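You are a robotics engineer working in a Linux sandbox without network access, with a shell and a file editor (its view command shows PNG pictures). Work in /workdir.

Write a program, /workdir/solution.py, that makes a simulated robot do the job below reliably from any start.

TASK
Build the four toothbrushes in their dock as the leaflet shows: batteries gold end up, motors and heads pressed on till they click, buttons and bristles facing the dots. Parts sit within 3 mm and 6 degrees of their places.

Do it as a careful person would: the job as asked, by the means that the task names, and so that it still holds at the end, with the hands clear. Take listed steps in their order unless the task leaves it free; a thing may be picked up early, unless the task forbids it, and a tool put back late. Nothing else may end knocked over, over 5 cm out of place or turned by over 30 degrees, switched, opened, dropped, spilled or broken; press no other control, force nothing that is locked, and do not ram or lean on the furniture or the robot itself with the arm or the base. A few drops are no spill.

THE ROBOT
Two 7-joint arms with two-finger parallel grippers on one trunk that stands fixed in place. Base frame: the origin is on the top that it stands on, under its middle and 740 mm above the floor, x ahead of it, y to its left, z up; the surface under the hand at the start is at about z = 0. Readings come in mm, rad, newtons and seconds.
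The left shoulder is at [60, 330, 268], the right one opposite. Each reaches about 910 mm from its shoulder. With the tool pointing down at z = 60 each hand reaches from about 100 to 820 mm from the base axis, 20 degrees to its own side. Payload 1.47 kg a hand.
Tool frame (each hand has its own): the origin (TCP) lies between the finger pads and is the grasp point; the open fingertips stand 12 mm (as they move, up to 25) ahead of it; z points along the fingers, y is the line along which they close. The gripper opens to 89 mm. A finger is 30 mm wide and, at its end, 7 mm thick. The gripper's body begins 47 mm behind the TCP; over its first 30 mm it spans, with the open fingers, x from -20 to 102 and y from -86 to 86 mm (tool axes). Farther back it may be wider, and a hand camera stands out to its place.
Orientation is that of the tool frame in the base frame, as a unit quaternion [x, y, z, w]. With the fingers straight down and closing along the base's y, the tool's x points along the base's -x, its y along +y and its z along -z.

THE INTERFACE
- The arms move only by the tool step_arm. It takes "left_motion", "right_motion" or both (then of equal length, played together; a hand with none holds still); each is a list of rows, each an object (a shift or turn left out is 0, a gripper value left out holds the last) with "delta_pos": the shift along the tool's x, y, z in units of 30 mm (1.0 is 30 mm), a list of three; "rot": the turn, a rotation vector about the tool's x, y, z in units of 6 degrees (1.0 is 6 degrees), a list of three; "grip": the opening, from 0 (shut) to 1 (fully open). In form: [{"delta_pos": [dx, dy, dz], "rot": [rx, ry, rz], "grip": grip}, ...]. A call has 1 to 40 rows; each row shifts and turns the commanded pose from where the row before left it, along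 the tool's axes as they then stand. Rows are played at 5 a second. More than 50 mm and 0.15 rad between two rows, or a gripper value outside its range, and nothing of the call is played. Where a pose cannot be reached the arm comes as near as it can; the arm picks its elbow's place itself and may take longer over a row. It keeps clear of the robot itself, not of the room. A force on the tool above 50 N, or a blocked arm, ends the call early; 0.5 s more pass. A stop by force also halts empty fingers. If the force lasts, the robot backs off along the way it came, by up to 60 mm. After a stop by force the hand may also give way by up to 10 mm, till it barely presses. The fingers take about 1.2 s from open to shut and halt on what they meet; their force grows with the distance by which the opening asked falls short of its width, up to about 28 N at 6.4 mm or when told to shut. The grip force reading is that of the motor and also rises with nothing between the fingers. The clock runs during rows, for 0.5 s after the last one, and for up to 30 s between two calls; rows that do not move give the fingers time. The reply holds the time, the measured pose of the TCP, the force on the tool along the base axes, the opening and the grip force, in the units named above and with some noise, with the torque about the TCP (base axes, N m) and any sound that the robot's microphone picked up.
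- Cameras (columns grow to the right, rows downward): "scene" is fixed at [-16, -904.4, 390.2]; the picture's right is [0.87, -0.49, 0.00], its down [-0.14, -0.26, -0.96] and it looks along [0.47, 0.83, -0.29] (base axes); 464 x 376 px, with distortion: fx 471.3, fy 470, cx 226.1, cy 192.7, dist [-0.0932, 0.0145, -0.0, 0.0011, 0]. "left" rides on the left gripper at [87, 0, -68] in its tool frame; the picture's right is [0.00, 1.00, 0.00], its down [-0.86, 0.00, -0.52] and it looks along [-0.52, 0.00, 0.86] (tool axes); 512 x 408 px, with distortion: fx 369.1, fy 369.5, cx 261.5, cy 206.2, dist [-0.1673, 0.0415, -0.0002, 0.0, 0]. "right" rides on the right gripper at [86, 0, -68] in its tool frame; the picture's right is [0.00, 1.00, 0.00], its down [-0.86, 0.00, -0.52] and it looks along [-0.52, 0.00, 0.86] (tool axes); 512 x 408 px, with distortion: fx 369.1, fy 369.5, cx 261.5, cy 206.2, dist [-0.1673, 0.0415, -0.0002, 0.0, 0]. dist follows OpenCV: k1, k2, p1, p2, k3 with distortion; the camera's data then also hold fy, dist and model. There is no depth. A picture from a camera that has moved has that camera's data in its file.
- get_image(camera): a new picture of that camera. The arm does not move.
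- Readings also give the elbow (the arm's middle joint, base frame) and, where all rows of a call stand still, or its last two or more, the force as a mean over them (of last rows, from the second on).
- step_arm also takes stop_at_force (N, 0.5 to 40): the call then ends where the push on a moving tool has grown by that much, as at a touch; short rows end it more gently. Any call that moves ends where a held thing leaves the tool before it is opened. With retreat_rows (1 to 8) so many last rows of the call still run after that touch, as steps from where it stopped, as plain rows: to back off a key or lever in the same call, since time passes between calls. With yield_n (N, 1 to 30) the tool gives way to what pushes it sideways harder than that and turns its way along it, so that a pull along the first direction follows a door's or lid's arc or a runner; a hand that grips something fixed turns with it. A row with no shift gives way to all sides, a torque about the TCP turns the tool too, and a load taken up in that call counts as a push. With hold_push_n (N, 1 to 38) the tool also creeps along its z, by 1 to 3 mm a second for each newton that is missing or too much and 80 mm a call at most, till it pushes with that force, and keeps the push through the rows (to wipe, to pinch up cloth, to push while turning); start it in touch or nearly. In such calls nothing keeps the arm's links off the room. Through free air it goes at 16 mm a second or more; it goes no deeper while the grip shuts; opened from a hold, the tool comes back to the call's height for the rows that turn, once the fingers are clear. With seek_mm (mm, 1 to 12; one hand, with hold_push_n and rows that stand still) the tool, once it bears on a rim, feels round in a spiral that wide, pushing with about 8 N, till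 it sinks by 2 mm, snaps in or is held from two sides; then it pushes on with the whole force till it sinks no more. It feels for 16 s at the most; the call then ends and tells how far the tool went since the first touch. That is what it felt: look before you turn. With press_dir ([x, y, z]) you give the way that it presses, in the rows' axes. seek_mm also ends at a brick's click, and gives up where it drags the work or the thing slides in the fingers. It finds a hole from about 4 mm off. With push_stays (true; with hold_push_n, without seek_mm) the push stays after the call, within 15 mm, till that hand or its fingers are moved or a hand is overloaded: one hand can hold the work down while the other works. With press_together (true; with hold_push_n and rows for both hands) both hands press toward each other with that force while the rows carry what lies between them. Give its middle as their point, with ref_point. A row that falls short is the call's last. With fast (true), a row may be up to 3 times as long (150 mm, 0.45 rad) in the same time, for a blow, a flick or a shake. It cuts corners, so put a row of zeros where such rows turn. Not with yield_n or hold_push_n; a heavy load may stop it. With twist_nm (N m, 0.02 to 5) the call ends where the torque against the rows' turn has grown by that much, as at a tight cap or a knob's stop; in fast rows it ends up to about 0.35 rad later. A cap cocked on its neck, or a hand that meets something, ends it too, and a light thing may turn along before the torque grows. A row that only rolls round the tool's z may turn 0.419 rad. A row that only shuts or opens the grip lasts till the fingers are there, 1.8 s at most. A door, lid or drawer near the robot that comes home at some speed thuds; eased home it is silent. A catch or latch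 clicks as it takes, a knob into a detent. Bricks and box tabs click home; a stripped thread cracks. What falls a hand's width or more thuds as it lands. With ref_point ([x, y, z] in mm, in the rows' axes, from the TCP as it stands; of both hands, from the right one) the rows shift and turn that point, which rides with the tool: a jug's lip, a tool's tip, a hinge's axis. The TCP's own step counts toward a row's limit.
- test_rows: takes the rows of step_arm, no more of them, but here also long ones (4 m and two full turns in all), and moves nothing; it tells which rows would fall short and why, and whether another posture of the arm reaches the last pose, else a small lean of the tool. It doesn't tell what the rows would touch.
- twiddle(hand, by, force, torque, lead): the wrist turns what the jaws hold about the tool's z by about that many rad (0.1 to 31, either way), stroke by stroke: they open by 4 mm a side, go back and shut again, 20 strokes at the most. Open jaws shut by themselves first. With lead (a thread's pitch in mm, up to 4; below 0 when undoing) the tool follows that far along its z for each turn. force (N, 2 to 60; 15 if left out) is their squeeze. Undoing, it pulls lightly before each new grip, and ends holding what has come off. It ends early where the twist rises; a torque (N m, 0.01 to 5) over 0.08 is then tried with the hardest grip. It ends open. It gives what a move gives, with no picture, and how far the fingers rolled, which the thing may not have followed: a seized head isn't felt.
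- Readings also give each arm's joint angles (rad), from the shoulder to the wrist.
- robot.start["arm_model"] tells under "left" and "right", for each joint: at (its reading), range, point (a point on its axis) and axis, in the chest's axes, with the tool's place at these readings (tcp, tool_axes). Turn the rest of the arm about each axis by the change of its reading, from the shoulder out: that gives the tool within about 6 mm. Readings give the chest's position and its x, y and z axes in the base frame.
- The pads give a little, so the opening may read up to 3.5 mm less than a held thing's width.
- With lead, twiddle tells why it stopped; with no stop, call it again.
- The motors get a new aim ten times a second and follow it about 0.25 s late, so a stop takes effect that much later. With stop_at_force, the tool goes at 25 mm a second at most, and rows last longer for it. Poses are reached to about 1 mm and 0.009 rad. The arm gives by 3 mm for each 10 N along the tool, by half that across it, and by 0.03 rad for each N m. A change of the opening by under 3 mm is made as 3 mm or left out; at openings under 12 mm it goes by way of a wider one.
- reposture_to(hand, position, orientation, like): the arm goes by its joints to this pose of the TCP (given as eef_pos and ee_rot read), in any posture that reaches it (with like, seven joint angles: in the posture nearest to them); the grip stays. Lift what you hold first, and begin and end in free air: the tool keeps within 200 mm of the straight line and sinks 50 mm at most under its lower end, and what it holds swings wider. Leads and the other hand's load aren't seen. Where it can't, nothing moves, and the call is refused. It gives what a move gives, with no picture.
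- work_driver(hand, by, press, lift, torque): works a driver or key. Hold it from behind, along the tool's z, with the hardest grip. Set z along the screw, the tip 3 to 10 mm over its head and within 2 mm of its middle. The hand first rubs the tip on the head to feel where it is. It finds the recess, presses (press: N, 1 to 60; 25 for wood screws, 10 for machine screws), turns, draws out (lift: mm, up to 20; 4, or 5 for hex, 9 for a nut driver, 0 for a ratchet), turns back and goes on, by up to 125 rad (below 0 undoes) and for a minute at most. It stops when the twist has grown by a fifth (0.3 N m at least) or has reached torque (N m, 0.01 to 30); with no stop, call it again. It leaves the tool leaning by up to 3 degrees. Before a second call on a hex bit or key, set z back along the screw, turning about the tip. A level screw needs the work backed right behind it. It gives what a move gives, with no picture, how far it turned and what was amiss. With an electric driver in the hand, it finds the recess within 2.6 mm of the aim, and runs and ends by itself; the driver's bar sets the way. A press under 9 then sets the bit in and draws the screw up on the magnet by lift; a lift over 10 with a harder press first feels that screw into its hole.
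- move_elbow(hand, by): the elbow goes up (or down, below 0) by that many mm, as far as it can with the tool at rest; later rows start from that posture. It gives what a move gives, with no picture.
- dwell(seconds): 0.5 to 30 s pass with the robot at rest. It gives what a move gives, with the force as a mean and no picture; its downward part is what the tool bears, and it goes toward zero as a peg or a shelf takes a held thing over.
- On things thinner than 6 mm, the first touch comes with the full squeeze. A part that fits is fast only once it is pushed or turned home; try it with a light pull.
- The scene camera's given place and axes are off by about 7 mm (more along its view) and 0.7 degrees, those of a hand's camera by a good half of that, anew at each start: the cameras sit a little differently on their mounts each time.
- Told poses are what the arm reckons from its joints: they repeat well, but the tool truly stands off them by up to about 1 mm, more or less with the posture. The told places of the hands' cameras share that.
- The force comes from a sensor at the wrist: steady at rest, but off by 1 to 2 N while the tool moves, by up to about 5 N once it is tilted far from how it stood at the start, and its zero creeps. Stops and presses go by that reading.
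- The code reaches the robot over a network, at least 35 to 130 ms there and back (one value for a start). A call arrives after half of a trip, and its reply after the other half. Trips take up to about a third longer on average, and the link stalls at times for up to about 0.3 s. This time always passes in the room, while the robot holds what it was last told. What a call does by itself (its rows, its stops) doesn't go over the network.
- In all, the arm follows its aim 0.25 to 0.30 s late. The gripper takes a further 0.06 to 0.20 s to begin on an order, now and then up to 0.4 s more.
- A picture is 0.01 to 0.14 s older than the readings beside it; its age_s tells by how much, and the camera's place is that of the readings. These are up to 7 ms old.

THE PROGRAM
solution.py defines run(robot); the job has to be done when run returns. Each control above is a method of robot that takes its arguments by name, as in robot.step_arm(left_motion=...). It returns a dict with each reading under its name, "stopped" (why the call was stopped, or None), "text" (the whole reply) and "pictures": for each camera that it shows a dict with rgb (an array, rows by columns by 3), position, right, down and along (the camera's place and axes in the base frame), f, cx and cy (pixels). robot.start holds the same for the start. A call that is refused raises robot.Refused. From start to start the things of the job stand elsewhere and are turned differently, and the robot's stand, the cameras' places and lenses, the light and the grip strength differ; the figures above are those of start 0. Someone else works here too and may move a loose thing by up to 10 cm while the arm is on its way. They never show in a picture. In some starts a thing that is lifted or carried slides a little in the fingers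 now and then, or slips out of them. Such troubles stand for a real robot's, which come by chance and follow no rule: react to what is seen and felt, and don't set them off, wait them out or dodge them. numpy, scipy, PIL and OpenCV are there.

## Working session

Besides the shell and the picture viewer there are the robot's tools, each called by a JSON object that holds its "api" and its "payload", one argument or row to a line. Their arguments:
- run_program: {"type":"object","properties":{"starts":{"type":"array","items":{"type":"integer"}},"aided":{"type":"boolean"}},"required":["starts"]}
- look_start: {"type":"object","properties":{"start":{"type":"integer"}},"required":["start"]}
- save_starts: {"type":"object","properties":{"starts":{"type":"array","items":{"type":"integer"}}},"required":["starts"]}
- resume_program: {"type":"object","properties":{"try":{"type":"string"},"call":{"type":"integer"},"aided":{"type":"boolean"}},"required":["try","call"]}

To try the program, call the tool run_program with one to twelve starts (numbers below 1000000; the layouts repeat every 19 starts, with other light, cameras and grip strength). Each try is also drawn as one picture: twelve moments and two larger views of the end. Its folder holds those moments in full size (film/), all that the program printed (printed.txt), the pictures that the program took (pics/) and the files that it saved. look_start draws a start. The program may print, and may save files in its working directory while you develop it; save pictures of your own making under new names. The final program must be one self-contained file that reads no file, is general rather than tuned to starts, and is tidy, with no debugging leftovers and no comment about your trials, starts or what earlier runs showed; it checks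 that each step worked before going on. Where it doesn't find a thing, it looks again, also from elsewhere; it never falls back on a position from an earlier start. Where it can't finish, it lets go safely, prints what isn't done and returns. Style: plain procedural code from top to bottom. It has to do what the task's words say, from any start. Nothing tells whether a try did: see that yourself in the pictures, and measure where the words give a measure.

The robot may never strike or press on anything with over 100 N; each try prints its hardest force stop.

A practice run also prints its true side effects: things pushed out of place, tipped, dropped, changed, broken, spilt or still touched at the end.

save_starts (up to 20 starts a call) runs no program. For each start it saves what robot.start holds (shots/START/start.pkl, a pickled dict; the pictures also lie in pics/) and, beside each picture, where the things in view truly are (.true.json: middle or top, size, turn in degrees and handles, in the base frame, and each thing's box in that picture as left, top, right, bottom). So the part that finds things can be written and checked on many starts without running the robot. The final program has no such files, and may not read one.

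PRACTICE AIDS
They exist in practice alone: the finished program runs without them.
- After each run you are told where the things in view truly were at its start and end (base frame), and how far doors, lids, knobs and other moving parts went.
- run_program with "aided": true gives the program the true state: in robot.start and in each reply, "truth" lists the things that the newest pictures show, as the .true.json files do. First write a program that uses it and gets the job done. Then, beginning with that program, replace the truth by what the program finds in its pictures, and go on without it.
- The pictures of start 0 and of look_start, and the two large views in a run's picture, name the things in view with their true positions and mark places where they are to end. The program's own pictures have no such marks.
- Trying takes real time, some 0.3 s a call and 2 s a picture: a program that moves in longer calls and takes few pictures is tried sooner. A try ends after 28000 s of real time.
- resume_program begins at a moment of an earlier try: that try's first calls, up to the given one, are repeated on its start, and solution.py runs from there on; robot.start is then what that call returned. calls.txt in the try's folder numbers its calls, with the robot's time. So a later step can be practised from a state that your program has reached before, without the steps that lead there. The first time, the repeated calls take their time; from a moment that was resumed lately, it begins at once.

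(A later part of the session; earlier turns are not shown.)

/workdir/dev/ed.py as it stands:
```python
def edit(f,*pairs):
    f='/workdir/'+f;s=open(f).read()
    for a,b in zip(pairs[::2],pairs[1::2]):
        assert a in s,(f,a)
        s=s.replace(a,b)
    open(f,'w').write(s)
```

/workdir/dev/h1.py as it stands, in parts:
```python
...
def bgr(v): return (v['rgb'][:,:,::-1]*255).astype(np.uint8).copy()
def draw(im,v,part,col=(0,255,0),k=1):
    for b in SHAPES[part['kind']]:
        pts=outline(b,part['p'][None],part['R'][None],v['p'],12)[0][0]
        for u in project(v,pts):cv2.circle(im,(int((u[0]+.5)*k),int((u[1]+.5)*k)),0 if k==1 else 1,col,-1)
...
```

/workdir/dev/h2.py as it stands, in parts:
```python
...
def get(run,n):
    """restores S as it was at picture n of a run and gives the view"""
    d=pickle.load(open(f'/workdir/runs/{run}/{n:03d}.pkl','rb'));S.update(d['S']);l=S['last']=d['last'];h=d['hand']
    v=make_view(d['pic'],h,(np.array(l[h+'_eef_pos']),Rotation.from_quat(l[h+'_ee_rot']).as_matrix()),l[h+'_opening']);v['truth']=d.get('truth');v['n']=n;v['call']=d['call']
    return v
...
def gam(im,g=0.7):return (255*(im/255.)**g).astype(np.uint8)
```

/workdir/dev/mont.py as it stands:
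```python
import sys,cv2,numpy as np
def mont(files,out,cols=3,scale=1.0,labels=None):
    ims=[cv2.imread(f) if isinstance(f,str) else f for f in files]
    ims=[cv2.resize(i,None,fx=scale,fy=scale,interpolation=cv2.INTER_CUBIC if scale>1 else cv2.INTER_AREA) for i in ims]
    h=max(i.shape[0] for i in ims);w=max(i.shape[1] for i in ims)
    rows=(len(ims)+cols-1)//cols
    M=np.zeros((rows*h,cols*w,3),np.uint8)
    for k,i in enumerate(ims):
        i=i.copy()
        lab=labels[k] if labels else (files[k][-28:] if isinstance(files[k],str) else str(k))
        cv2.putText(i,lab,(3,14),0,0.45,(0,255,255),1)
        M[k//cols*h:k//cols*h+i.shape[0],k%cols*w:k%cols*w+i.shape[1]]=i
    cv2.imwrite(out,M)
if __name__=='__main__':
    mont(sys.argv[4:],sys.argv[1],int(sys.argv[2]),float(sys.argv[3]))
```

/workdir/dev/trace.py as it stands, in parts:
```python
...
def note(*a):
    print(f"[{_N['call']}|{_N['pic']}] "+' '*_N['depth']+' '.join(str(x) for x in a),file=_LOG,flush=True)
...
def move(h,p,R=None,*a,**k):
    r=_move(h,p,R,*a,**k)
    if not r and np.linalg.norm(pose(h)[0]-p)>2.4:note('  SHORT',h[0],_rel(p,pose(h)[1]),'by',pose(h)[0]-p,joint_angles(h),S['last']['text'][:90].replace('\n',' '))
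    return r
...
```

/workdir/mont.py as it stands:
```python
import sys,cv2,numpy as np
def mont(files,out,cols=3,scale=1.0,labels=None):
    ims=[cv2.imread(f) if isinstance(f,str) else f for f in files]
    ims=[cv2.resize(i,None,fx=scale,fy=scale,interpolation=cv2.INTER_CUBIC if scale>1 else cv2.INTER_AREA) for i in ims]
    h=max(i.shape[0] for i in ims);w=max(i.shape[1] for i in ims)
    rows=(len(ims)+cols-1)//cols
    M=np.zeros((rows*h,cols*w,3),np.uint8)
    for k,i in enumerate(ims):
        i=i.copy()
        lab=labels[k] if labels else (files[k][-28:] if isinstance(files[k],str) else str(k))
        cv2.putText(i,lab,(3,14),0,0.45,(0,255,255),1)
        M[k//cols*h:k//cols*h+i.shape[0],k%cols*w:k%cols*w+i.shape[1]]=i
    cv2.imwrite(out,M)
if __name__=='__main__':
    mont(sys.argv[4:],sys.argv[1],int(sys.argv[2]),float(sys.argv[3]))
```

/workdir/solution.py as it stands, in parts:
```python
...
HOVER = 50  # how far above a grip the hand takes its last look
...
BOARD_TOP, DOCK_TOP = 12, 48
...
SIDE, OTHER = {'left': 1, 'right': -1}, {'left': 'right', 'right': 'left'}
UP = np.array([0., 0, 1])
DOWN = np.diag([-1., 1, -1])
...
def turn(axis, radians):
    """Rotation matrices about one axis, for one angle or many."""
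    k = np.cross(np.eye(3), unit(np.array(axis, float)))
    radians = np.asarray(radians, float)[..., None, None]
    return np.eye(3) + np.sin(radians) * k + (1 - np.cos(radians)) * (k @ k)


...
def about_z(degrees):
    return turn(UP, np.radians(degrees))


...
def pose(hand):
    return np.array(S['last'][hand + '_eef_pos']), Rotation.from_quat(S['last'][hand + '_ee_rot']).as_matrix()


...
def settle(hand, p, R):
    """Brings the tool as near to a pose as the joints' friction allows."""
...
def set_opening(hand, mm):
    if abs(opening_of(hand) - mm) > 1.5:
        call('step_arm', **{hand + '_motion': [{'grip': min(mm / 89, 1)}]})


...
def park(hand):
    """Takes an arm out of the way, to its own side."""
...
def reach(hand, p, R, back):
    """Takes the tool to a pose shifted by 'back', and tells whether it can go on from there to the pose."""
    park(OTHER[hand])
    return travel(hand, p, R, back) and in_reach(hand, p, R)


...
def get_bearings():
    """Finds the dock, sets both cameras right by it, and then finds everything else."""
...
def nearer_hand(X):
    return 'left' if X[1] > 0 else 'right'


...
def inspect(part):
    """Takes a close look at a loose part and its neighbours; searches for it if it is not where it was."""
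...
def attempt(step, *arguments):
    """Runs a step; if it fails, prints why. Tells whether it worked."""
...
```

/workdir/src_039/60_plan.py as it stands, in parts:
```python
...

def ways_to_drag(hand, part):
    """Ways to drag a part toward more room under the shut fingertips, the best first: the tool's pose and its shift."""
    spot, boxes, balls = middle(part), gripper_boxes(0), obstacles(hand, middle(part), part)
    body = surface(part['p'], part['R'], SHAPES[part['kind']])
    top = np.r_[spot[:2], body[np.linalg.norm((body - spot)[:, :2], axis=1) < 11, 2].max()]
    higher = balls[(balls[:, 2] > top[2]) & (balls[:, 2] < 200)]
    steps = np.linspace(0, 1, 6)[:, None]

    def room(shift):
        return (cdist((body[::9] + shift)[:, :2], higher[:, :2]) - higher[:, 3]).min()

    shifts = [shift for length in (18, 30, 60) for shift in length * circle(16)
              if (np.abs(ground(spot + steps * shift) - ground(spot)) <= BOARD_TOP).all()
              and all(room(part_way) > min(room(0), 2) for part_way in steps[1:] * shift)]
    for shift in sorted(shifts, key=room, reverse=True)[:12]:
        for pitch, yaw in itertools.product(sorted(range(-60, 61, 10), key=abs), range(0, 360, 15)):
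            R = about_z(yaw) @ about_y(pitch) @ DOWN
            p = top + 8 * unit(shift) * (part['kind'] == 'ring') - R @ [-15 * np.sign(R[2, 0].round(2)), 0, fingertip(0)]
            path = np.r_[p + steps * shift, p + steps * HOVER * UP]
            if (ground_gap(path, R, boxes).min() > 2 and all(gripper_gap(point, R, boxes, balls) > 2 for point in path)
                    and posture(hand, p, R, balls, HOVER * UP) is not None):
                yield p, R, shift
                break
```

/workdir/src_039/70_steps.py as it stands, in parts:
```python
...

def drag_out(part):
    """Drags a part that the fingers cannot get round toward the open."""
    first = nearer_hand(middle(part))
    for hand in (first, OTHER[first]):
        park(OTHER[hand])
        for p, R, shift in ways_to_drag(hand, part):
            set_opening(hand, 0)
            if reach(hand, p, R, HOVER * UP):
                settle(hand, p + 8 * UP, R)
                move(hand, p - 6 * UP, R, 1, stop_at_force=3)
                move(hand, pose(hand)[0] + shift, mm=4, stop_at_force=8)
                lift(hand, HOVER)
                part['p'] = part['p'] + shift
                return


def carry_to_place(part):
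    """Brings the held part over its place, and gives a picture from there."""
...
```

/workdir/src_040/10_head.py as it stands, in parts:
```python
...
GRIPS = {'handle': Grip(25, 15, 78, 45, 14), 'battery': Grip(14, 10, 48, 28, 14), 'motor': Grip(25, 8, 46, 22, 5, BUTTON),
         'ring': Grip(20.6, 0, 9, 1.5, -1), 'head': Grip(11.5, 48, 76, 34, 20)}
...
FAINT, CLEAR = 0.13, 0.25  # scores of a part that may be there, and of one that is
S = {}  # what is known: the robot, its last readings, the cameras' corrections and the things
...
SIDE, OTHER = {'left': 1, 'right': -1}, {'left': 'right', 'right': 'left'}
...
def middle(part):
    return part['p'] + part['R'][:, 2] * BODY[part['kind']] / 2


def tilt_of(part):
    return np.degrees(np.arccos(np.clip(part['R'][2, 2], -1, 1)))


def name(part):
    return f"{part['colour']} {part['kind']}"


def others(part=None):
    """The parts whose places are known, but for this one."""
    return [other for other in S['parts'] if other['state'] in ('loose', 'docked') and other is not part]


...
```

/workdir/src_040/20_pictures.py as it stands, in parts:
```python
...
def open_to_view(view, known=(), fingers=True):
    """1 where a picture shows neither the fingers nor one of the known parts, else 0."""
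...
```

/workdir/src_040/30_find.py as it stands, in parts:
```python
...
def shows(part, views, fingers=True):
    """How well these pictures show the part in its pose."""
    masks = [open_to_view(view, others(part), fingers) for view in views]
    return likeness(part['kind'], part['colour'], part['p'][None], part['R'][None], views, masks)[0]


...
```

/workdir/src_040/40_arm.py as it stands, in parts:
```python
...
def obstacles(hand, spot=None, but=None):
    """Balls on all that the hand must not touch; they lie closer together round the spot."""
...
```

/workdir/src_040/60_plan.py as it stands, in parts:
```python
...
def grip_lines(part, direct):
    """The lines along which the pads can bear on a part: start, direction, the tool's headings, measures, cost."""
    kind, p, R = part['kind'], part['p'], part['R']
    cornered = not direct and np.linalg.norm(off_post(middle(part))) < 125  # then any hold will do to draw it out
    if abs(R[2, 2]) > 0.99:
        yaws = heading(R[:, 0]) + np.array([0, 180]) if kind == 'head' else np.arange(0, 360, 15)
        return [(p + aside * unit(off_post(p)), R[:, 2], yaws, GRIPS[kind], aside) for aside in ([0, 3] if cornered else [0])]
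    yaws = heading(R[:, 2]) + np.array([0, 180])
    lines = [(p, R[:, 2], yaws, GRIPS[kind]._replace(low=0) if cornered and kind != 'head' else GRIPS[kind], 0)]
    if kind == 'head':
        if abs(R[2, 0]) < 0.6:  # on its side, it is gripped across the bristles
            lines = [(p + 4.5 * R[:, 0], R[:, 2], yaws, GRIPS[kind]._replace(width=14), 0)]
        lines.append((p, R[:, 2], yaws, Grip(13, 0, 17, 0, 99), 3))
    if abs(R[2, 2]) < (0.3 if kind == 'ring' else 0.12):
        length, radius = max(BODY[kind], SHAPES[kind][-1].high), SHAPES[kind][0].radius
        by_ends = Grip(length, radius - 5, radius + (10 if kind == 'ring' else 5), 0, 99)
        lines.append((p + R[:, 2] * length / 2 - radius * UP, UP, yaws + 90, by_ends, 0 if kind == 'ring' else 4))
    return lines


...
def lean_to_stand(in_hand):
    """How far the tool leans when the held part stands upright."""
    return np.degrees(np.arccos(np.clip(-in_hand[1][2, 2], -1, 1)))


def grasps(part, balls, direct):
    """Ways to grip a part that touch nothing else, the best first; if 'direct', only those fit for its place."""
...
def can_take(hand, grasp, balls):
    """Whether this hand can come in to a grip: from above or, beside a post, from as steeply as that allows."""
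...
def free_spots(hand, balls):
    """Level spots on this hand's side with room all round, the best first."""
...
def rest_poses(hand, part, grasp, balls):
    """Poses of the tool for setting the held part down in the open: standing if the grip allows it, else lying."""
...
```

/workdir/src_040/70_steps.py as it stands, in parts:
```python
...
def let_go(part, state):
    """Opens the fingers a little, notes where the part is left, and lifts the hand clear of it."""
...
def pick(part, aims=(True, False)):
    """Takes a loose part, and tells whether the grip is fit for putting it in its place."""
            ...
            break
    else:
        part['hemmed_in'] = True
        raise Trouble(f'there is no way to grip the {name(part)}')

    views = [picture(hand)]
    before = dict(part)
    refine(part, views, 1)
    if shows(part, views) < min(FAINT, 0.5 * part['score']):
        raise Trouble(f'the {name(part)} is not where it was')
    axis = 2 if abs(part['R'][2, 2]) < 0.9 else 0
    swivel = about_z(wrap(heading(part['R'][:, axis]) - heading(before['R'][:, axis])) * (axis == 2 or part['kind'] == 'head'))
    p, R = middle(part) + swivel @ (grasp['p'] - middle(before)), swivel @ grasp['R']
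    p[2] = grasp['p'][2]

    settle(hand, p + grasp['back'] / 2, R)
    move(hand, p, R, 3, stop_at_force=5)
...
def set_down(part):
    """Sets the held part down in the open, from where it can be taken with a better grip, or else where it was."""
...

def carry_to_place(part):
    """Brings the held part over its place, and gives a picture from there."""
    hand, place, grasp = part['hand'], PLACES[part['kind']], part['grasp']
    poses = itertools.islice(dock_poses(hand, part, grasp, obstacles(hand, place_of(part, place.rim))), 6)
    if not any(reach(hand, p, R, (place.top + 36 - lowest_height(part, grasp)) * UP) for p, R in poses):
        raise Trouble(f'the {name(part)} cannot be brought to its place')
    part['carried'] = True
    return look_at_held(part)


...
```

```bash
cd /workdir; cat dev/h1.py; echo ------; cat dev/h2.py; echo -----; cat dev/g5.py
```

```text
import glob,sys,pickle,time
for f in sorted(glob.glob('/workdir/src/[1-8]*.py')):exec(compile(open(f).read(),f,'exec'))
np.set_printoptions(precision=2,suppress=True,linewidth=170)
sys.path.insert(0,'/workdir/dev')
from mont import mont
TR=pickle.load(open('/workdir/dev/truth.pkl','rb'))
def dockof(s):
    hd=[t for t in TR[s%19] if t['name']=='pink brush head'][0]['centre'];return np.array([hd[0]-30,hd[1]+190,48.])
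def load(f):
    d=pickle.load(open(f,'rb'));l=d['last'];h=d['hand']
    v=make_view(d['pic'],h,(np.array(l[h+'_eef_pos']),Rotation.from_quat(l[h+'_ee_rot']).as_matrix()),l[h+'_opening']);v['f']=f;v['truth']=d.get('truth')
    return v
def bgr(v): return (v['rgb'][:,:,::-1]*255).astype(np.uint8).copy()
def draw(im,v,part,col=(0,255,0),k=1):
    for b in SHAPES[part['kind']]:
        pts=outline(b,part['p'][None],part['R'][None],v['p'],12)[0][0]
        for u in project(v,pts):cv2.circle(im,(int((u[0]+.5)*k),int((u[1]+.5)*k)),0 if k==1 else 1,col,-1)
def setup(s):
    FIX=pickle.load(open('/workdir/dev/fix.pkl','rb'))
    S.update(mount=FIX[s],white={},dock=(dockof(s),np.eye(3)),board=(dockof(s)+[32,0,-36],np.eye(3)),cloths=[],decoys=[],held=None,parts=[])
    V=[load(f) for f in sorted(glob.glob(f'/workdir/runs/00[78]_start{s}/*_[ds]*.pkl'))]
    for h in('left','right'):balance(h,[v for v in V if v['hand']==h])
    return V
------
exec(open('/workdir/dev/h1.py').read())
def get(run,n):
    """restores S as it was at picture n of a run and gives the view"""
    d=pickle.load(open(f'/workdir/runs/{run}/{n:03d}.pkl','rb'));S.update(d['S']);l=S['last']=d['last'];h=d['hand']
    v=make_view(d['pic'],h,(np.array(l[h+'_eef_pos']),Rotation.from_quat(l[h+'_ee_rot']).as_matrix()),l[h+'_opening']);v['truth']=d.get('truth');v['n']=n;v['call']=d['call']
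    return v
def heldpose(v):
    q=S['held'];f,t=q['grasp']['in_hand'];return {**q,'p':v['tool'][0]+v['tool'][1]@f,'R':v['tool'][1]@t}
def gam(im,g=0.7):return (255*(im/255.)**g).astype(np.uint8)
-----
# regrip chains for dropped parts round a filled dock: g5.py kind n seed
exec(open('/workdir/dev/g3.py').read().split("if __name__")[0])
KINDS=list(SHAPES)
def fill(kind):
    S['parts']=[]
    for hole in range(4):
        for k in KINDS:
            if KINDS.index(k)<KINDS.index(kind) or (k==kind and hole in(0,2)):
                q=dict(kind=k,colour='x',hole=hole,state='docked',setbacks=0);q.update(p=place_of(q,PLACES[k].seat),R=about_z(180));S['parts'].append(q)
def chain(q):
    out=[]
    for i in range(4):
        w=first_way(q)
        if w is None and not q['hemmed_in']:q['hemmed_in']=True;out.append('(tight)');w=first_way(q)
        if w is None:return out+['NONE']
        q['hemmed_in']=False
        n,h,g,d,_=w
        out.append(f"{h[0]}{'D' if d else 'r'}{lean_to_stand(g['in_hand']):.0f}w{g['width']:.0f}")
        if d:return out
        q.update(state='held',grasp=g,hand=h)
        poses=list(itertools.islice(rest_poses(h,q,g,obstacles(h)),16))
        r=next((r for r in poses if suits_next_grip(q,*r)),None)
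        if r is None:out.append('(unsuited %d)'%len(poses));r=poses[0] if poses else (g['p'],g['R'])
        p,R=r[0]+r[1]@g['in_hand'][0],r[1]@g['in_hand'][1]
        x=middle({**q,'p':p,'R':R});t=tilt_of({'R':R})
        t=0 if t<20 else 180 if t>160 else 90
        if q['kind']=='ring':t=0
        roll=0 if t!=90 else np.degrees(np.arctan2(R[2,1],-R[2,0]))
        p,R=resting(q['kind'],np.array([[x[0],x[1],heading(R[:,2 if t==90 else 0]),t,np.round(roll/90)*90,ground(x)]]))
        q.update(p=p[0],R=R[0],state='loose')
    return out+['LOOP']
if __name__=='__main__':
    kind=sys.argv[1];rng=np.random.default_rng(int(sys.argv[3]));world((310,0));bad=0;N=int(sys.argv[2]);t0=time.time()
    for i in range(N):
        while 1:
            fill(kind)
            x,y,yaw,roll=310+rng.uniform(-110,100),rng.uniform(-190,190),rng.uniform(0,360),90*rng.integers(4)*(kind=='head')
            t=90 if kind!='ring' or rng.random()<0.2 else 0
            p,R=resting(kind,np.array([[x,y,yaw,t,roll,ground(np.array([x,y,0.]))]]));q=dict(kind=kind,colour='x',hole=1,state='loose',setbacks=0,hemmed_in=False,p=p[0],R=R[0])
            X=surface(q['p'],q['R'],SHAPES[kind]);G=ground(X)
            if G.max()>ground(middle(q)) or (G<G.max()).mean()>0.3:continue
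            if G.max()==48 and ((np.linalg.norm(X[:,None,:2]-(HOLES+S['dock'][0])[:,:2],axis=2)).min()<12.5 or rng.random()<0.6):continue
            break
        S['parts'].append(q);c=chain(q)
        if 'D' not in c[-1] or any('uns' in a for a in c) or len(sys.argv)>4:print('%.0f %.0f z%.0f yaw %.0f tilt %d roll %d'%(x-310,y,G.max(),yaw,t,roll),*c,flush=True)
        bad+='D' not in c[-1]
    print(kind,'bad',bad,'of',N,'%.0fs'%(time.time()-t0))
```

```bash
cd /workdir; L=runs/040_start123/log.txt; n=$(grep -n "FAULT drop gold" $L | cut -d: -f1); tail -n +$n $L | grep -E "install|refine|shows|TROUBLE|find_parts" | sed -n '8,32p' | cut -c1-200; echo; L=runs/040_start125/log.txt;  grep -E "FAULT|refine (green ring|orange head|teal head)|pick teal head|let_go teal head" $L | cut -c1-190 | head -50
```

```text
[738|127] > install gold battery
[747|130]   refine gold battery (view,view,view) -> None score 0.43 mid [226.3 171.1  36.3] tilt 0 head 0 T[ 0.7  0.9 -0.1] tilt 0 yaw -150.0
[754|131]   refine gold battery (view) 1 -> None score 0.43 mid [226.8 171.5  36.3] tilt 0 head 0 T[ 0.2  0.5 -0.1] tilt 0 yaw -150.0
[754|131]   shows gold battery (view) -> 0.32 
[776|134] > install gold battery
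[785|137]   refine gold battery (view,view,view) -> None score 0.39 mid [336.2  29.1  72.3] tilt 0 head 0 T[-0.2  0.9 -0. ] tilt 0 yaw 118.0
[792|138]   refine gold battery (view) 1 -> None score 0.39 mid [335.8  29.2  72.3] tilt 0 head 0 T[ 0.2  0.8 -0. ] tilt 0 yaw 118.0
[792|138]   shows gold battery (view) -> 0.06 
[792|138]   TROUBLE pick the gold battery is not where it was
[792|138]  TROUBLE install the gold battery is not where it was
[792|138] > install gold battery
[803|141]   refine gold battery (view,view,view) -> None score 0.40 mid [336.3  29.1  72.3] tilt 0 head 0 T[-0.3  0.9 -0. ] tilt 0 yaw 118.0
[810|142]   refine gold battery (view) 1 -> None score 0.40 mid [335.6  29.2  72.3] tilt 0 head 0 T[ 0.4  0.8 -0. ] tilt 0 yaw 118.0
[810|142]   shows gold battery (view) -> 0.05 
[810|142]   TROUBLE pick the gold battery is not where it was
[810|142]  TROUBLE install the gold battery is not where it was
[810|142] > install gold battery
[821|145]   refine gold battery (view,view,view) -> None score 0.39 mid [336.   29.2  72.3] tilt 0 head 0 T[-0.   0.8 -0. ] tilt 0 yaw 118.0
[828|146]   refine gold battery (view) 1 -> None score 0.39 mid [335.1  29.3  72.3] tilt 0 head 0 T[ 0.9  0.7 -0. ] tilt 0 yaw 118.0
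[828|146]   shows gold battery (view) -> 0.04 
[828|146]   TROUBLE pick the gold battery is not where it was
[828|146]  TROUBLE install the gold battery is not where it was
[828|146] > install gold battery
[839|149]   refine gold battery (view,view,view) -> None score 0.41 mid [336.2  29.2  72.3] tilt 0 head 0 T[-0.2  0.8 -0. ] tilt 0 yaw 118.0
[846|150]   refine gold battery (view) 1 -> None score 0.41 mid [335.8  29.4  72.3] tilt 0 head 0 T[ 0.2  0.6 -0. ] tilt 0 yaw 118.0

[253|49]   FAULT drop teal handle [ 270.9 -102.1  180. ]
[533|98]   FAULT drop gold battery [314.2 -66.7 212.4]
[1026|164]   FAULT drop teal motor [ 225.2 -139.4  218. ]
[1323|208]   refine green ring (view,view,view,view) -> None score 0.67 mid [ 191.1 -312.7   16.5] tilt 0 head 0 T[-1.1 -0.3  0.5] tilt 0 yaw 173.0
[1333|209]   refine green ring (view) 1 -> None score 0.67 mid [ 191.2 -312.5   16.4] tilt 0 head 0 T[-1.2 -0.5  0.6] tilt 0 yaw 173.0
[1348|210]   FAULT drop green ring [292.2 -39.  262.5]
[1423|228]   refine green ring (view,view,view) -> None score 0.59 mid [296.3 -43.1  52.4] tilt 0 head 0 T[-0.3  0.1  0.6] tilt 0 yaw -64.0
[1441|231]   refine green ring (view,view,view) -> None score 0.59 mid [296.3 -43.   52.5] tilt 0 head 0 T[-0.3 -0.   0.5] tilt 0 yaw -64.0
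[1485|236]   FAULT drop purple ring [326.2 -67.2 259.5]
[1670|267]   refine green ring (view,view,view) -> None score 0.53 mid [296.6 -42.9  52.4] tilt 0 head 0 T[-0.6 -0.1  0.6] tilt 0 yaw -64.0
[1685|270]   refine green ring (view,view,view) -> None score 0.54 mid [296.7 -42.7  52.4] tilt 0 head 0 T[-0.7 -0.3  0.6] tilt 0 yaw -64.0
[1700|273]   refine green ring (view,view,view) -> None score 0.54 mid [296.9 -42.5  52.5] tilt 0 head 0 T[-0.9 -0.5  0.5] tilt 0 yaw -64.0
[1715|276]   refine green ring (view,view,view) -> None score 0.53 mid [296.7 -42.8  52.4] tilt 0 head 0 T[-0.7 -0.2  0.6] tilt 0 yaw -64.0
[1730|279]   refine green ring (view,view,view) -> None score 0.53 mid [296.6 -42.9  52.4] tilt 0 head 0 T[-0.6 -0.1  0.6] tilt 0 yaw -64.0
[1795|291]   refine orange head (view,view,view) -> None score 0.45 mid [ 312.9 -405.5   50.1] tilt 0 head 180 T?
[1802|292]   refine orange head (view) 1 -> None score 0.45 mid [ 313.1 -405.1   50.1] tilt 0 head 180 T?
[1817|293]   FAULT drop orange head [289.5 -98.7 291.8]
[1886|311]   refine orange head (view,view,view) -> None score 0.34 mid [289.4 -98.1  86. ] tilt 0 head 179 T?
[1904|314]   refine orange head (view,view,view) -> None score 0.31 mid [289.1 -98.3  86. ] tilt 0 head 177 T?
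[1916|317]   refine teal head (view,view,view) -> None score 0.41 mid [ 312.9 -281.8   50.1] tilt 0 head 180 T?
[1923|318]   refine teal head (view) 1 -> None score 0.41 mid [ 313.1 -281.5   50.1] tilt 0 head 180 T?
[1931|318]  pick teal head -> True right in_hand [ 0.   0.  59.3] axis [  0.    0.  -57.3] cost 0.3 R(yaw -0.2 pitch 0.0) op 11.6
[1937|319]   FAULT drop teal head [ 332.8 -129.9  292.7]
[2013|337]   refine teal head (view,view,view) -> None score 0.42 mid [ 332.9 -164.8   16.1] tilt 93 head -123 T?
[2023|338]   refine teal head (view) 1 -> None score 0.42 mid [ 333.2 -165.2   16. ] tilt 94 head -123 T?
[2028|338]  pick teal head -> False right in_hand [61.9  0.  20. ] axis [-57.2  -0.    3.4] cost 4.0 R(yaw -123.1 pitch 0.0) op 12.0
[2038|339]   let_go teal head loose -> None [ 393.  -187.3   17.6] tilt 90.0
[2055|342]   refine teal head (view,view,view) -> None score 0.43 mid [ 394.3 -147.4   16.1] tilt 94 head 90 T?
[2066|343]   refine teal head (view) 1 -> None score 0.43 mid [ 394.4 -148.1   16.2] tilt 93 head 91 T?
[2074|343]  pick teal head -> False right in_hand [-61.8  -0.   19.3] axis [57.1  0.   4.2] cost 1.1 R(yaw -88.9 pitch 0.0) op 12.0
[2084|344]   let_go teal head loose -> None [ 393.  -111.7   17.6] tilt 90.1
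[2101|347]   refine teal head (view,view,view) -> None score 0.45 mid [ 393.6 -149.5   16.4] tilt 94 head -91 T?
[2111|348]   refine teal head (view) 1 -> None score 0.45 mid [ 394.  -149.7   16.3] tilt 96 head -90 T?
[2119|348]  pick teal head -> False right in_hand [61.8 -0.  19.5] axis [-57.1   0.    4.2] cost 1.1 R(yaw -90.4 pitch 0.0) op 12.0
[2129|349]   let_go teal head loose -> None [ 393.3 -188.    17.5] tilt 90.1
[2146|352]   refine teal head (view,view,view) -> None score 0.44 mid [ 394.  -147.8   15.8] tilt 94 head 89 T?
[2157|353]   refine teal head (view) 1 -> None score 0.44 mid [ 394.2 -148.6   15.9] tilt 93 head 89 T?
[2163|353]  pick teal head -> False right in_hand [-53.8   0.   20.8] axis [57.1 -0.   4.4] cost 2.6 R(yaw -90.8 pitch 0.0) op 12.0
[2173|354]   let_go teal head loose -> None [ 392.8 -112.8   18.3] tilt 89.9
[2190|357]   refine teal head (view,view,view) -> None score 0.45 mid [ 393.2 -151.1   16. ] tilt 94 head -90 T?
[2200|358]   refine teal head (view) 1 -> None score 0.45 mid [ 392.8 -150.5   16.1] tilt 93 head -90 T?
[2204|358]  pick teal head -> False right in_hand [-61.9   0.   18.7] axis [57.2  0.   3.9] cost 1.1 R(yaw 89.8 pitch 0.0) op 12.0
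[2214|359]   let_go teal head loose -> None [ 392.4 -110.8   17.3] tilt 90.1
[2231|362]   refine teal head (view,view,view) -> None score 0.45 mid [ 393.4 -149.7   16. ] tilt 94 head -91 T?
[2241|363]   refine teal head (view) 1 -> None score 0.45 mid [ 393.2 -148.9   16.2] tilt 93 head -91 T?
[2245|363]  pick teal head -> False right in_hand [-61.9   0.   20. ] axis [57.2 -0.   3.9] cost 1.1 R(yaw 89.4 pitch 0.0) op 12.0
[2255|364]   let_go teal head loose -> None [ 394.4 -111.5   18.1] tilt 90.0
[2266|367]   refine teal head (view,view,view) -> None score 0.45 mid [ 394.7 -150.5   16.1] tilt 94 head -91 T?
[2276|368]   refine teal head (view) 1 -> None score 0.45 mid [ 394.9 -150.    15.9] tilt 95 head -91 T?
[2283|368]  pick teal head -> False right in_hand [61.8 -0.  18.9] axis [-57.2  -0.    4.1] cost 1.1 R(yaw -90.8 pitch 0.0) op 12.0
```

```bash
cd /workdir; export OMP_NUM_THREADS=1 OPENBLAS_NUM_THREADS=1; cat > dev/g8.py <<'E'
exec(open('/workdir/dev/h2.py').read())
run=sys.argv[1]
for n in map(int,sys.argv[3:]):
    v=get(run,n)
    q=[p for p in S['parts'] if name(p)==sys.argv[2]][0]
    print(n,q['p'],middle(q),tilt_of(q),q['R'][:,0],[ (t['centre'],t['tilt']) for t in v['truth'] if t['name'].startswith(q['colour']) and q['kind'] in t['name']])
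    for hand in SIDE:
        balls=obstacles(hand,middle(q))
        W=grasps(q,balls,False)
        for g in W:
            l=lean_to_stand(g['in_hand'])
            if l<75:
                ct=can_take(hand,g,balls)
                print('  ',hand,'lean %.0f cost %.1f w %.0f'%(l,g['cost'],g['width']),g['in_hand'][0],ct,ct and next(rest_poses(hand,q,g,obstacles(hand,but=q)),None) is not None)
E
python3 dev/g8.py 040_start121 "blue head" 324 329
```

```text
324 [437.89 149.21  19.4 ] [399.99 149.45  16.65] 94.15993751332698 [-0.07 -0.03  1.  ] [([402.0, 149.0, 20.0], 93)]
   left lean 72 cost 5.2 w 13 [-0.07 -0.   24.62] True True
   left lean 72 cost 5.6 w 13 [ 0.07  0.   24.62] True True
   left lean 64 cost 6.9 w 13 [ 0.35  0.   26.65] True False
   left lean 64 cost 7.3 w 13 [-0.35 -0.   26.65] True False
   left lean 57 cost 8.2 w 13 [-2.9  -0.   26.62] True False
   left lean 49 cost 9.3 w 13 [-5.57  0.   26.5 ] True False
   left lean 42 cost 9.9 w 13 [-6.35  0.   26.3 ] True False
   left lean 57 cost 10.5 w 13 [ 0.9   0.   28.62] True False
329 [439.39 149.19  19.21] [401.49 149.3   16.47] 94.13790928105553 [-0.07 -0.02  1.  ] [([403.0, 149.0, 20.0], 93)]
   left lean 72 cost 5.3 w 13 [-2.07  0.   25.62] True True
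   left lean 72 cost 5.8 w 13 [ 2.07 -0.   25.62] True True
   left lean 64 cost 6.9 w 13 [ 0.35  0.   26.65] True False
   left lean 64 cost 7.3 w 13 [-0.35  0.   26.65] True False
   left lean 57 cost 8.3 w 13 [-4.9   0.   25.62] True False
   left lean 49 cost 9.3 w 13 [-5.57  0.   26.51] True False
   left lean 42 cost 10.2 w 13 [-8.35 -0.   24.3 ] True False
   left lean 57 cost 11.0 w 13 [ 0.9  -0.   28.62] True False
```

```bash
cd /workdir; export OMP_NUM_THREADS=1 OPENBLAS_NUM_THREADS=1; cat > dev/q20.py <<'E'
exec(open('/workdir/dev/h2.py').read())
ims=[]
for a in sys.argv[2:]:
    run,n=a.split(':');v=get(run,int(n));q=S['at_work'];im=gam(bgr(v))
    m=open_to_view(v,others(q));im2=(im*(0.5+0.5*m[...,None])).astype(np.uint8)
    if 'p' in q:draw(im2,v,q)
    ims+=[im,im2];print(a,name(q),shows(q,[v]))
cv2.imwrite('/workdir/v/a.png',mont(ims,int(sys.argv[1])))
E
cat dev/mont.py; python3 dev/q20.py 2 040_start123:138
```

```text
import sys,cv2,numpy as np
def mont(files,out,cols=3,scale=1.0,labels=None):
    ims=[cv2.imread(f) if isinstance(f,str) else f for f in files]
    ims=[cv2.resize(i,None,fx=scale,fy=scale,interpolation=cv2.INTER_CUBIC if scale>1 else cv2.INTER_AREA) for i in ims]
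    h=max(i.shape[0] for i in ims);w=max(i.shape[1] for i in ims)
    rows=(len(ims)+cols-1)//cols
    M=np.zeros((rows*h,cols*w,3),np.uint8)
    for k,i in enumerate(ims):
        i=i.copy()
        lab=labels[k] if labels else (files[k][-28:] if isinstance(files[k],str) else str(k))
        cv2.putText(i,lab,(3,14),0,0.45,(0,255,255),1)
        M[k//cols*h:k//cols*h+i.shape[0],k%cols*w:k%cols*w+i.shape[1]]=i
    cv2.imwrite(out,M)
if __name__=='__main__':
    mont(sys.argv[4:],sys.argv[1],int(sys.argv[2]),float(sys.argv[3]))
040_start123:138 gold battery 0.14304708055427878Traceback (most recent call last):
  File "/workdir/dev/q20.py", line 8, in <module>
    cv2.imwrite('/workdir/v/a.png',mont(ims,int(sys.argv[1])))
                                   ~~~~^^^^^^^^^^^^^^^^^^^^^^
  File "/workdir/dev/mont.py", line 13, in mont
    cv2.imwrite(out,M)
    ~~~~~~~~~~~^^^^^^^
cv2.error: OpenCV(4.12.0) :-1: error: (-5:Bad argument) in function 'imwrite'
> Overload resolution failed:
>  - Expected 'filename' to be a str or path-like object
>  - Expected 'filename' to be a str or path-like object
```

View /workdir/v/a.png

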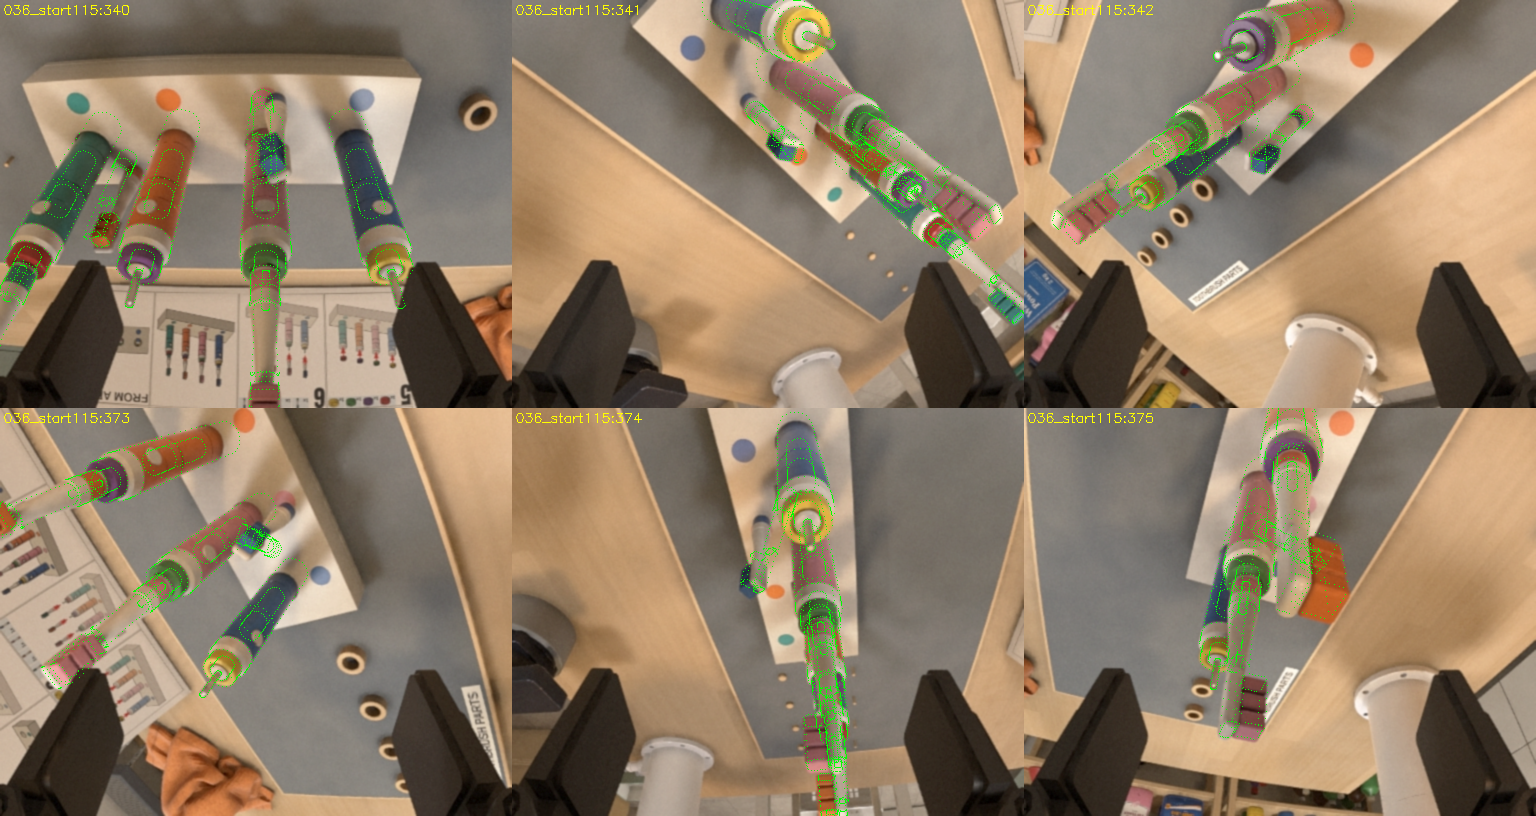

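```bash
cd /workdir; export OMP_NUM_THREADS=1 OPENBLAS_NUM_THREADS=1; sed -i "s#^cv2.imwrite.*#mont(ims,'/workdir/v/a.png',int(sys.argv[1]))#" dev/q20.py; python3 dev/q20.py 2 040_start123:138
```

```text
040_start123:138 gold battery 0.14304708055427878
```

View /workdir/v/a.png

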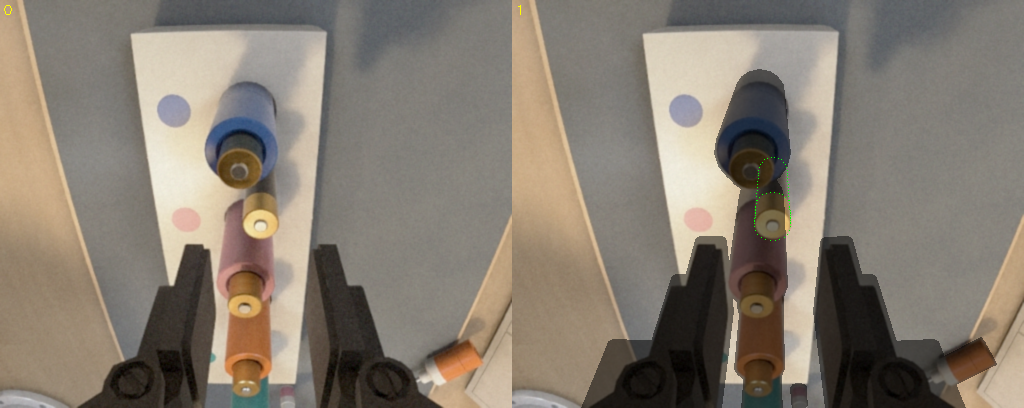

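```bash
cd /workdir; export OMP_NUM_THREADS=1 OPENBLAS_NUM_THREADS=1; python3 - <<'E'
exec(open('dev/ed.py').read())
edit('src/70_steps.py',"if shows(part, views) < min(FAINT, 0.5 * part['score']):","if shows(part, views) < min(FAINT, 0.5 * part['score']) - 0.04 * part['setbacks']:")
edit('src/60_plan.py',"""        if abs(R[2, 0]) < 0.6:  # on its side, it is gripped across the bristles
            lines = [(p + 4.5 * R[:, 0], R[:, 2], yaws, GRIPS[kind]._replace(width=14), 0)]
""","""        if R[2, 0] > -0.6:  # on its side it is gripped across the bristles, on its back beside them
            lines = [(p + 4 * R[:, 0], R[:, 2], yaws, GRIPS[kind]._replace(width=14 if R[2, 0] < 0.6 else 12), 0)]
""")
E
python3 dev/g8.py 040_start121 "blue head" 324 | head -20; grep -l drag dev/*; cat dev/drag*.py
```

```text
324 [437.89 149.21  19.4 ] [399.99 149.45  16.65] 94.15993751332698 [-0.07 -0.03  1.  ] [([402.0, 149.0, 20.0], 93)]
   left lean 72 cost 2.6 w 12 [-47.59   0.14  44.22] True True
   left lean 72 cost 3.0 w 12 [47.59 -0.14 44.22] True True
   left lean 64 cost 4.4 w 12 [-38.06   0.14  48.54] True True
   left lean 57 cost 5.4 w 12 [-33.6    0.14  55.34] True True
   left lean 72 cost 5.2 w 13 [-0.07 -0.   24.62] True True
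   left lean 64 cost 4.9 w 12 [38.06 -0.14 48.54] True False
   left lean 72 cost 5.6 w 13 [ 0.07  0.   24.62] True True
   left lean 49 cost 6.2 w 12 [28.29 -0.14 59.49] True True
   left lean 57 cost 5.8 w 12 [33.6  -0.14 55.34] True True
   left lean 64 cost 6.9 w 13 [ 0.35  0.   26.65] True False
   left lean 64 cost 7.3 w 13 [-0.35 -0.   26.65] True False
   left lean 57 cost 8.2 w 13 [-2.9  -0.   26.62] True False
   left lean 42 cost 9.0 w 12 [30.23 -0.14 74.9 ] True True
   left lean 49 cost 9.3 w 13 [-5.57  0.   26.5 ] True False
   left lean 42 cost 9.9 w 13 [-6.35  0.   26.3 ] True False
   left lean 57 cost 10.5 w 13 [ 0.9   0.   28.62] True False
dev/g7.pycat: 'dev/drag*.py': No such file or directory
```

```bash
cd /workdir; python3 - <<'E'
a=open('src_039/60_plan.py').read(); a=a[a.index('def ways_to_drag'):]
open('src/60_plan.py','a').write(a.rstrip()+'\n\n\n')
exec(open('dev/ed.py').read())
edit('src/70_steps.py',"def carry_to_place(part):",'''def drag_out(part):
    """Drags a part that the fingers cannot get round toward the open."""
    first = nearer_hand(middle(part))
    for hand in (first, OTHER[first]):
        park(OTHER[hand])
        for p, R, shift in ways_to_drag(hand, part):
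            set_opening(hand, 0)
            if reach(hand, p, R, HOVER * UP):
                settle(hand, p + 8 * UP, R)
                if move(hand, p - 6 * UP, R, 1, stop_at_force=3):
                    lift(hand, -1.2)
                    move(hand, pose(hand)[0] + shift, mm=4, stop_at_force=10)
                lift(hand, HOVER)
                return


def carry_to_place(part):''')
E
cat > dev/t_heads.py <<'E'

def _setup(robot):
    S.update(robot=robot, last=robot.start, model=robot.start['arm_model'], chest=np.array(robot.start['chest position']),
             mount={hand: np.zeros(6) for hand in SIDE}, white={}, parts=[], cloths=[], decoys=[], held=None, at_work={})
    S.update(dock=(np.array([310., 0, DOCK_TOP]), np.eye(3)), board=(np.array([340., 0, BOARD_TOP]), np.eye(3)),
             leaflet=(np.array([490., 0, 0]), np.eye(3)))
    get_bearings()
def _topple(q,spot,yaw,axis,deg):
    h=q['hand'];R=about_z(yaw)@turn(axis,np.radians(deg))@DOWN
    f,t=q['grasp']['in_hand'];p=spot+10*UP-R@f
    if not reach(h,p,R,HOVER*UP):R=about_z(yaw+180)@turn(axis,np.radians(deg))@DOWN;p=spot+10*UP-R@f;reach(h,p,R,HOVER*UP)
    move(h,p,R,5,stop_at_force=4);let_go(q,'loose')
def _chain(q):
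    for i in range(4):
        inspect(q);note('STATE',name(q),'up of x %.2f'%q['R'][2,0],'tilt %.0f'%tilt_of(q))
        if pick(q):note('CHAIN ok',i);return
        set_down(q)
    note('CHAIN loop');inspect(q);pick(q)
_lift=lift
def lift(h,mm):
    _lift(h,mm)
    if -2<mm<0:note('PRESS',pose(h)[0],S['last'][h+'_force'])
def _drag(q):
    inspect(q);a=middle(q);drag_out(q);inspect(q);note('DRAGGED',name(q),a,middle(q)-a,'tilt %.0f'%tilt_of(q))
def _run(robot):
    _setup(robot);P=S['parts'];H=[q for q in P if q['kind']=='head']
    for q in [q for q in P if q['kind']=='ring'][:2]:attempt(_drag,q)
    for q,(yaw,deg) in zip(H,((0,30),(90,-30),(45,-35),(0,-25))):
        S['at_work']=q
        try:
            inspect(q);pick(q);_topple(q,free_spots(q['hand'],obstacles(q['hand']))[0],yaw,[0,1,0],deg)
            if q is H[0] or q is H[1]:_drag(q)
            _chain(q)
            _topple(q,free_spots(q['hand'],obstacles(q['hand']))[0],yaw,[0,1,0],-deg);_chain(q);set_down(q)
        except Trouble as t:
            note('TROUBLE',t);attempt(recover,q)
E
cat src/*.py dev/trace.py dev/t_heads.py > solution.py; python3 -m py_compile solution.py && echo built
```

```text
built
```

{"api": "run_program", "payload": {
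  "starts": [0],
  "aided": true
}}

```text
start 0: the program ran to its end; ended at 2527 s after 1608 calls; force stops 0; side effects: none; picture: runs/041_start0/film.png
truly, at the start (base frame, mm): blue brush handle middle [473.0, 361.0, 51.0], turned 11.0 degrees; toothbrush battery middle [276.0, 158.0, 37.0], turned -45.0 degrees; yellow name ring middle [234.0, -310.0, 17.0], turned 172.0 degrees; pink brush handle middle [509.0, -49.0, 51.0], turned 148.0 degrees; toothbrush battery middle [313.0, 249.0, 37.0], turned -119.0 degrees; green name ring middle [305.0, -305.0, 17.0], turned 94.0 degrees; orange brush handle middle [368.0, 240.0, 51.0], turned 146.0 degrees; toothbrush battery middle [317.0, 284.0, 37.0], turned -90.0 degrees; purple name ring middle [211.0, -157.0, 17.0], turned 160.0 degrees; teal brush handle middle [353.0, 321.0, 51.0], turned -176.0 degrees; toothbrush battery middle [245.0, 164.0, 37.0], turned 81.0 degrees; red name ring middle [235.0, -234.0, 17.0], turned 25.0 degrees; blue brush motor middle [483.0, -279.0, 25.0], turned 50.0 degrees; blue brush head middle [360.0, -344.0, 50.0], turned -90.0 degrees; pink brush motor middle [434.0, -418.0, 25.0], turned 159.0 degrees; pink brush head middle [360.0, -220.0, 50.0], turned -90.0 degrees
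truly, at the end (base frame, mm): blue brush handle middle [473.0, 361.0, 51.0], turned 11.0 degrees; toothbrush battery middle [276.0, 158.0, 37.0], turned -45.0 degrees; yellow name ring middle [221.0, -318.0, 22.0], turned 110.0 degrees; pink brush handle middle [509.0, -49.0, 51.0], turned 148.0 degrees; toothbrush battery middle [313.0, 249.0, 37.0], turned -119.0 degrees; green name ring middle [314.0, -314.0, 17.0], turned 94.0 degrees; orange brush handle middle [368.0, 240.0, 51.0], turned 146.0 degrees; toothbrush battery middle [317.0, 284.0, 37.0], turned -90.0 degrees; purple name ring middle [211.0, -157.0, 17.0], turned 160.0 degrees; teal brush handle middle [353.0, 321.0, 51.0], turned -176.0 degrees; toothbrush battery middle [245.0, 164.0, 37.0], turned 81.0 degrees; red name ring middle [235.0, -234.0, 17.0], turned 25.0 degrees; blue brush motor middle [481.0, -278.0, 24.0], turned 138.0 degrees; blue brush head middle [399.0, 149.0, 50.0], turned -91.0 degrees; pink brush motor middle [433.0, -420.0, 24.0], turned -112.0 degrees; pink brush head middle [445.0, 69.0, 50.0], turned 91.0 degrees
```

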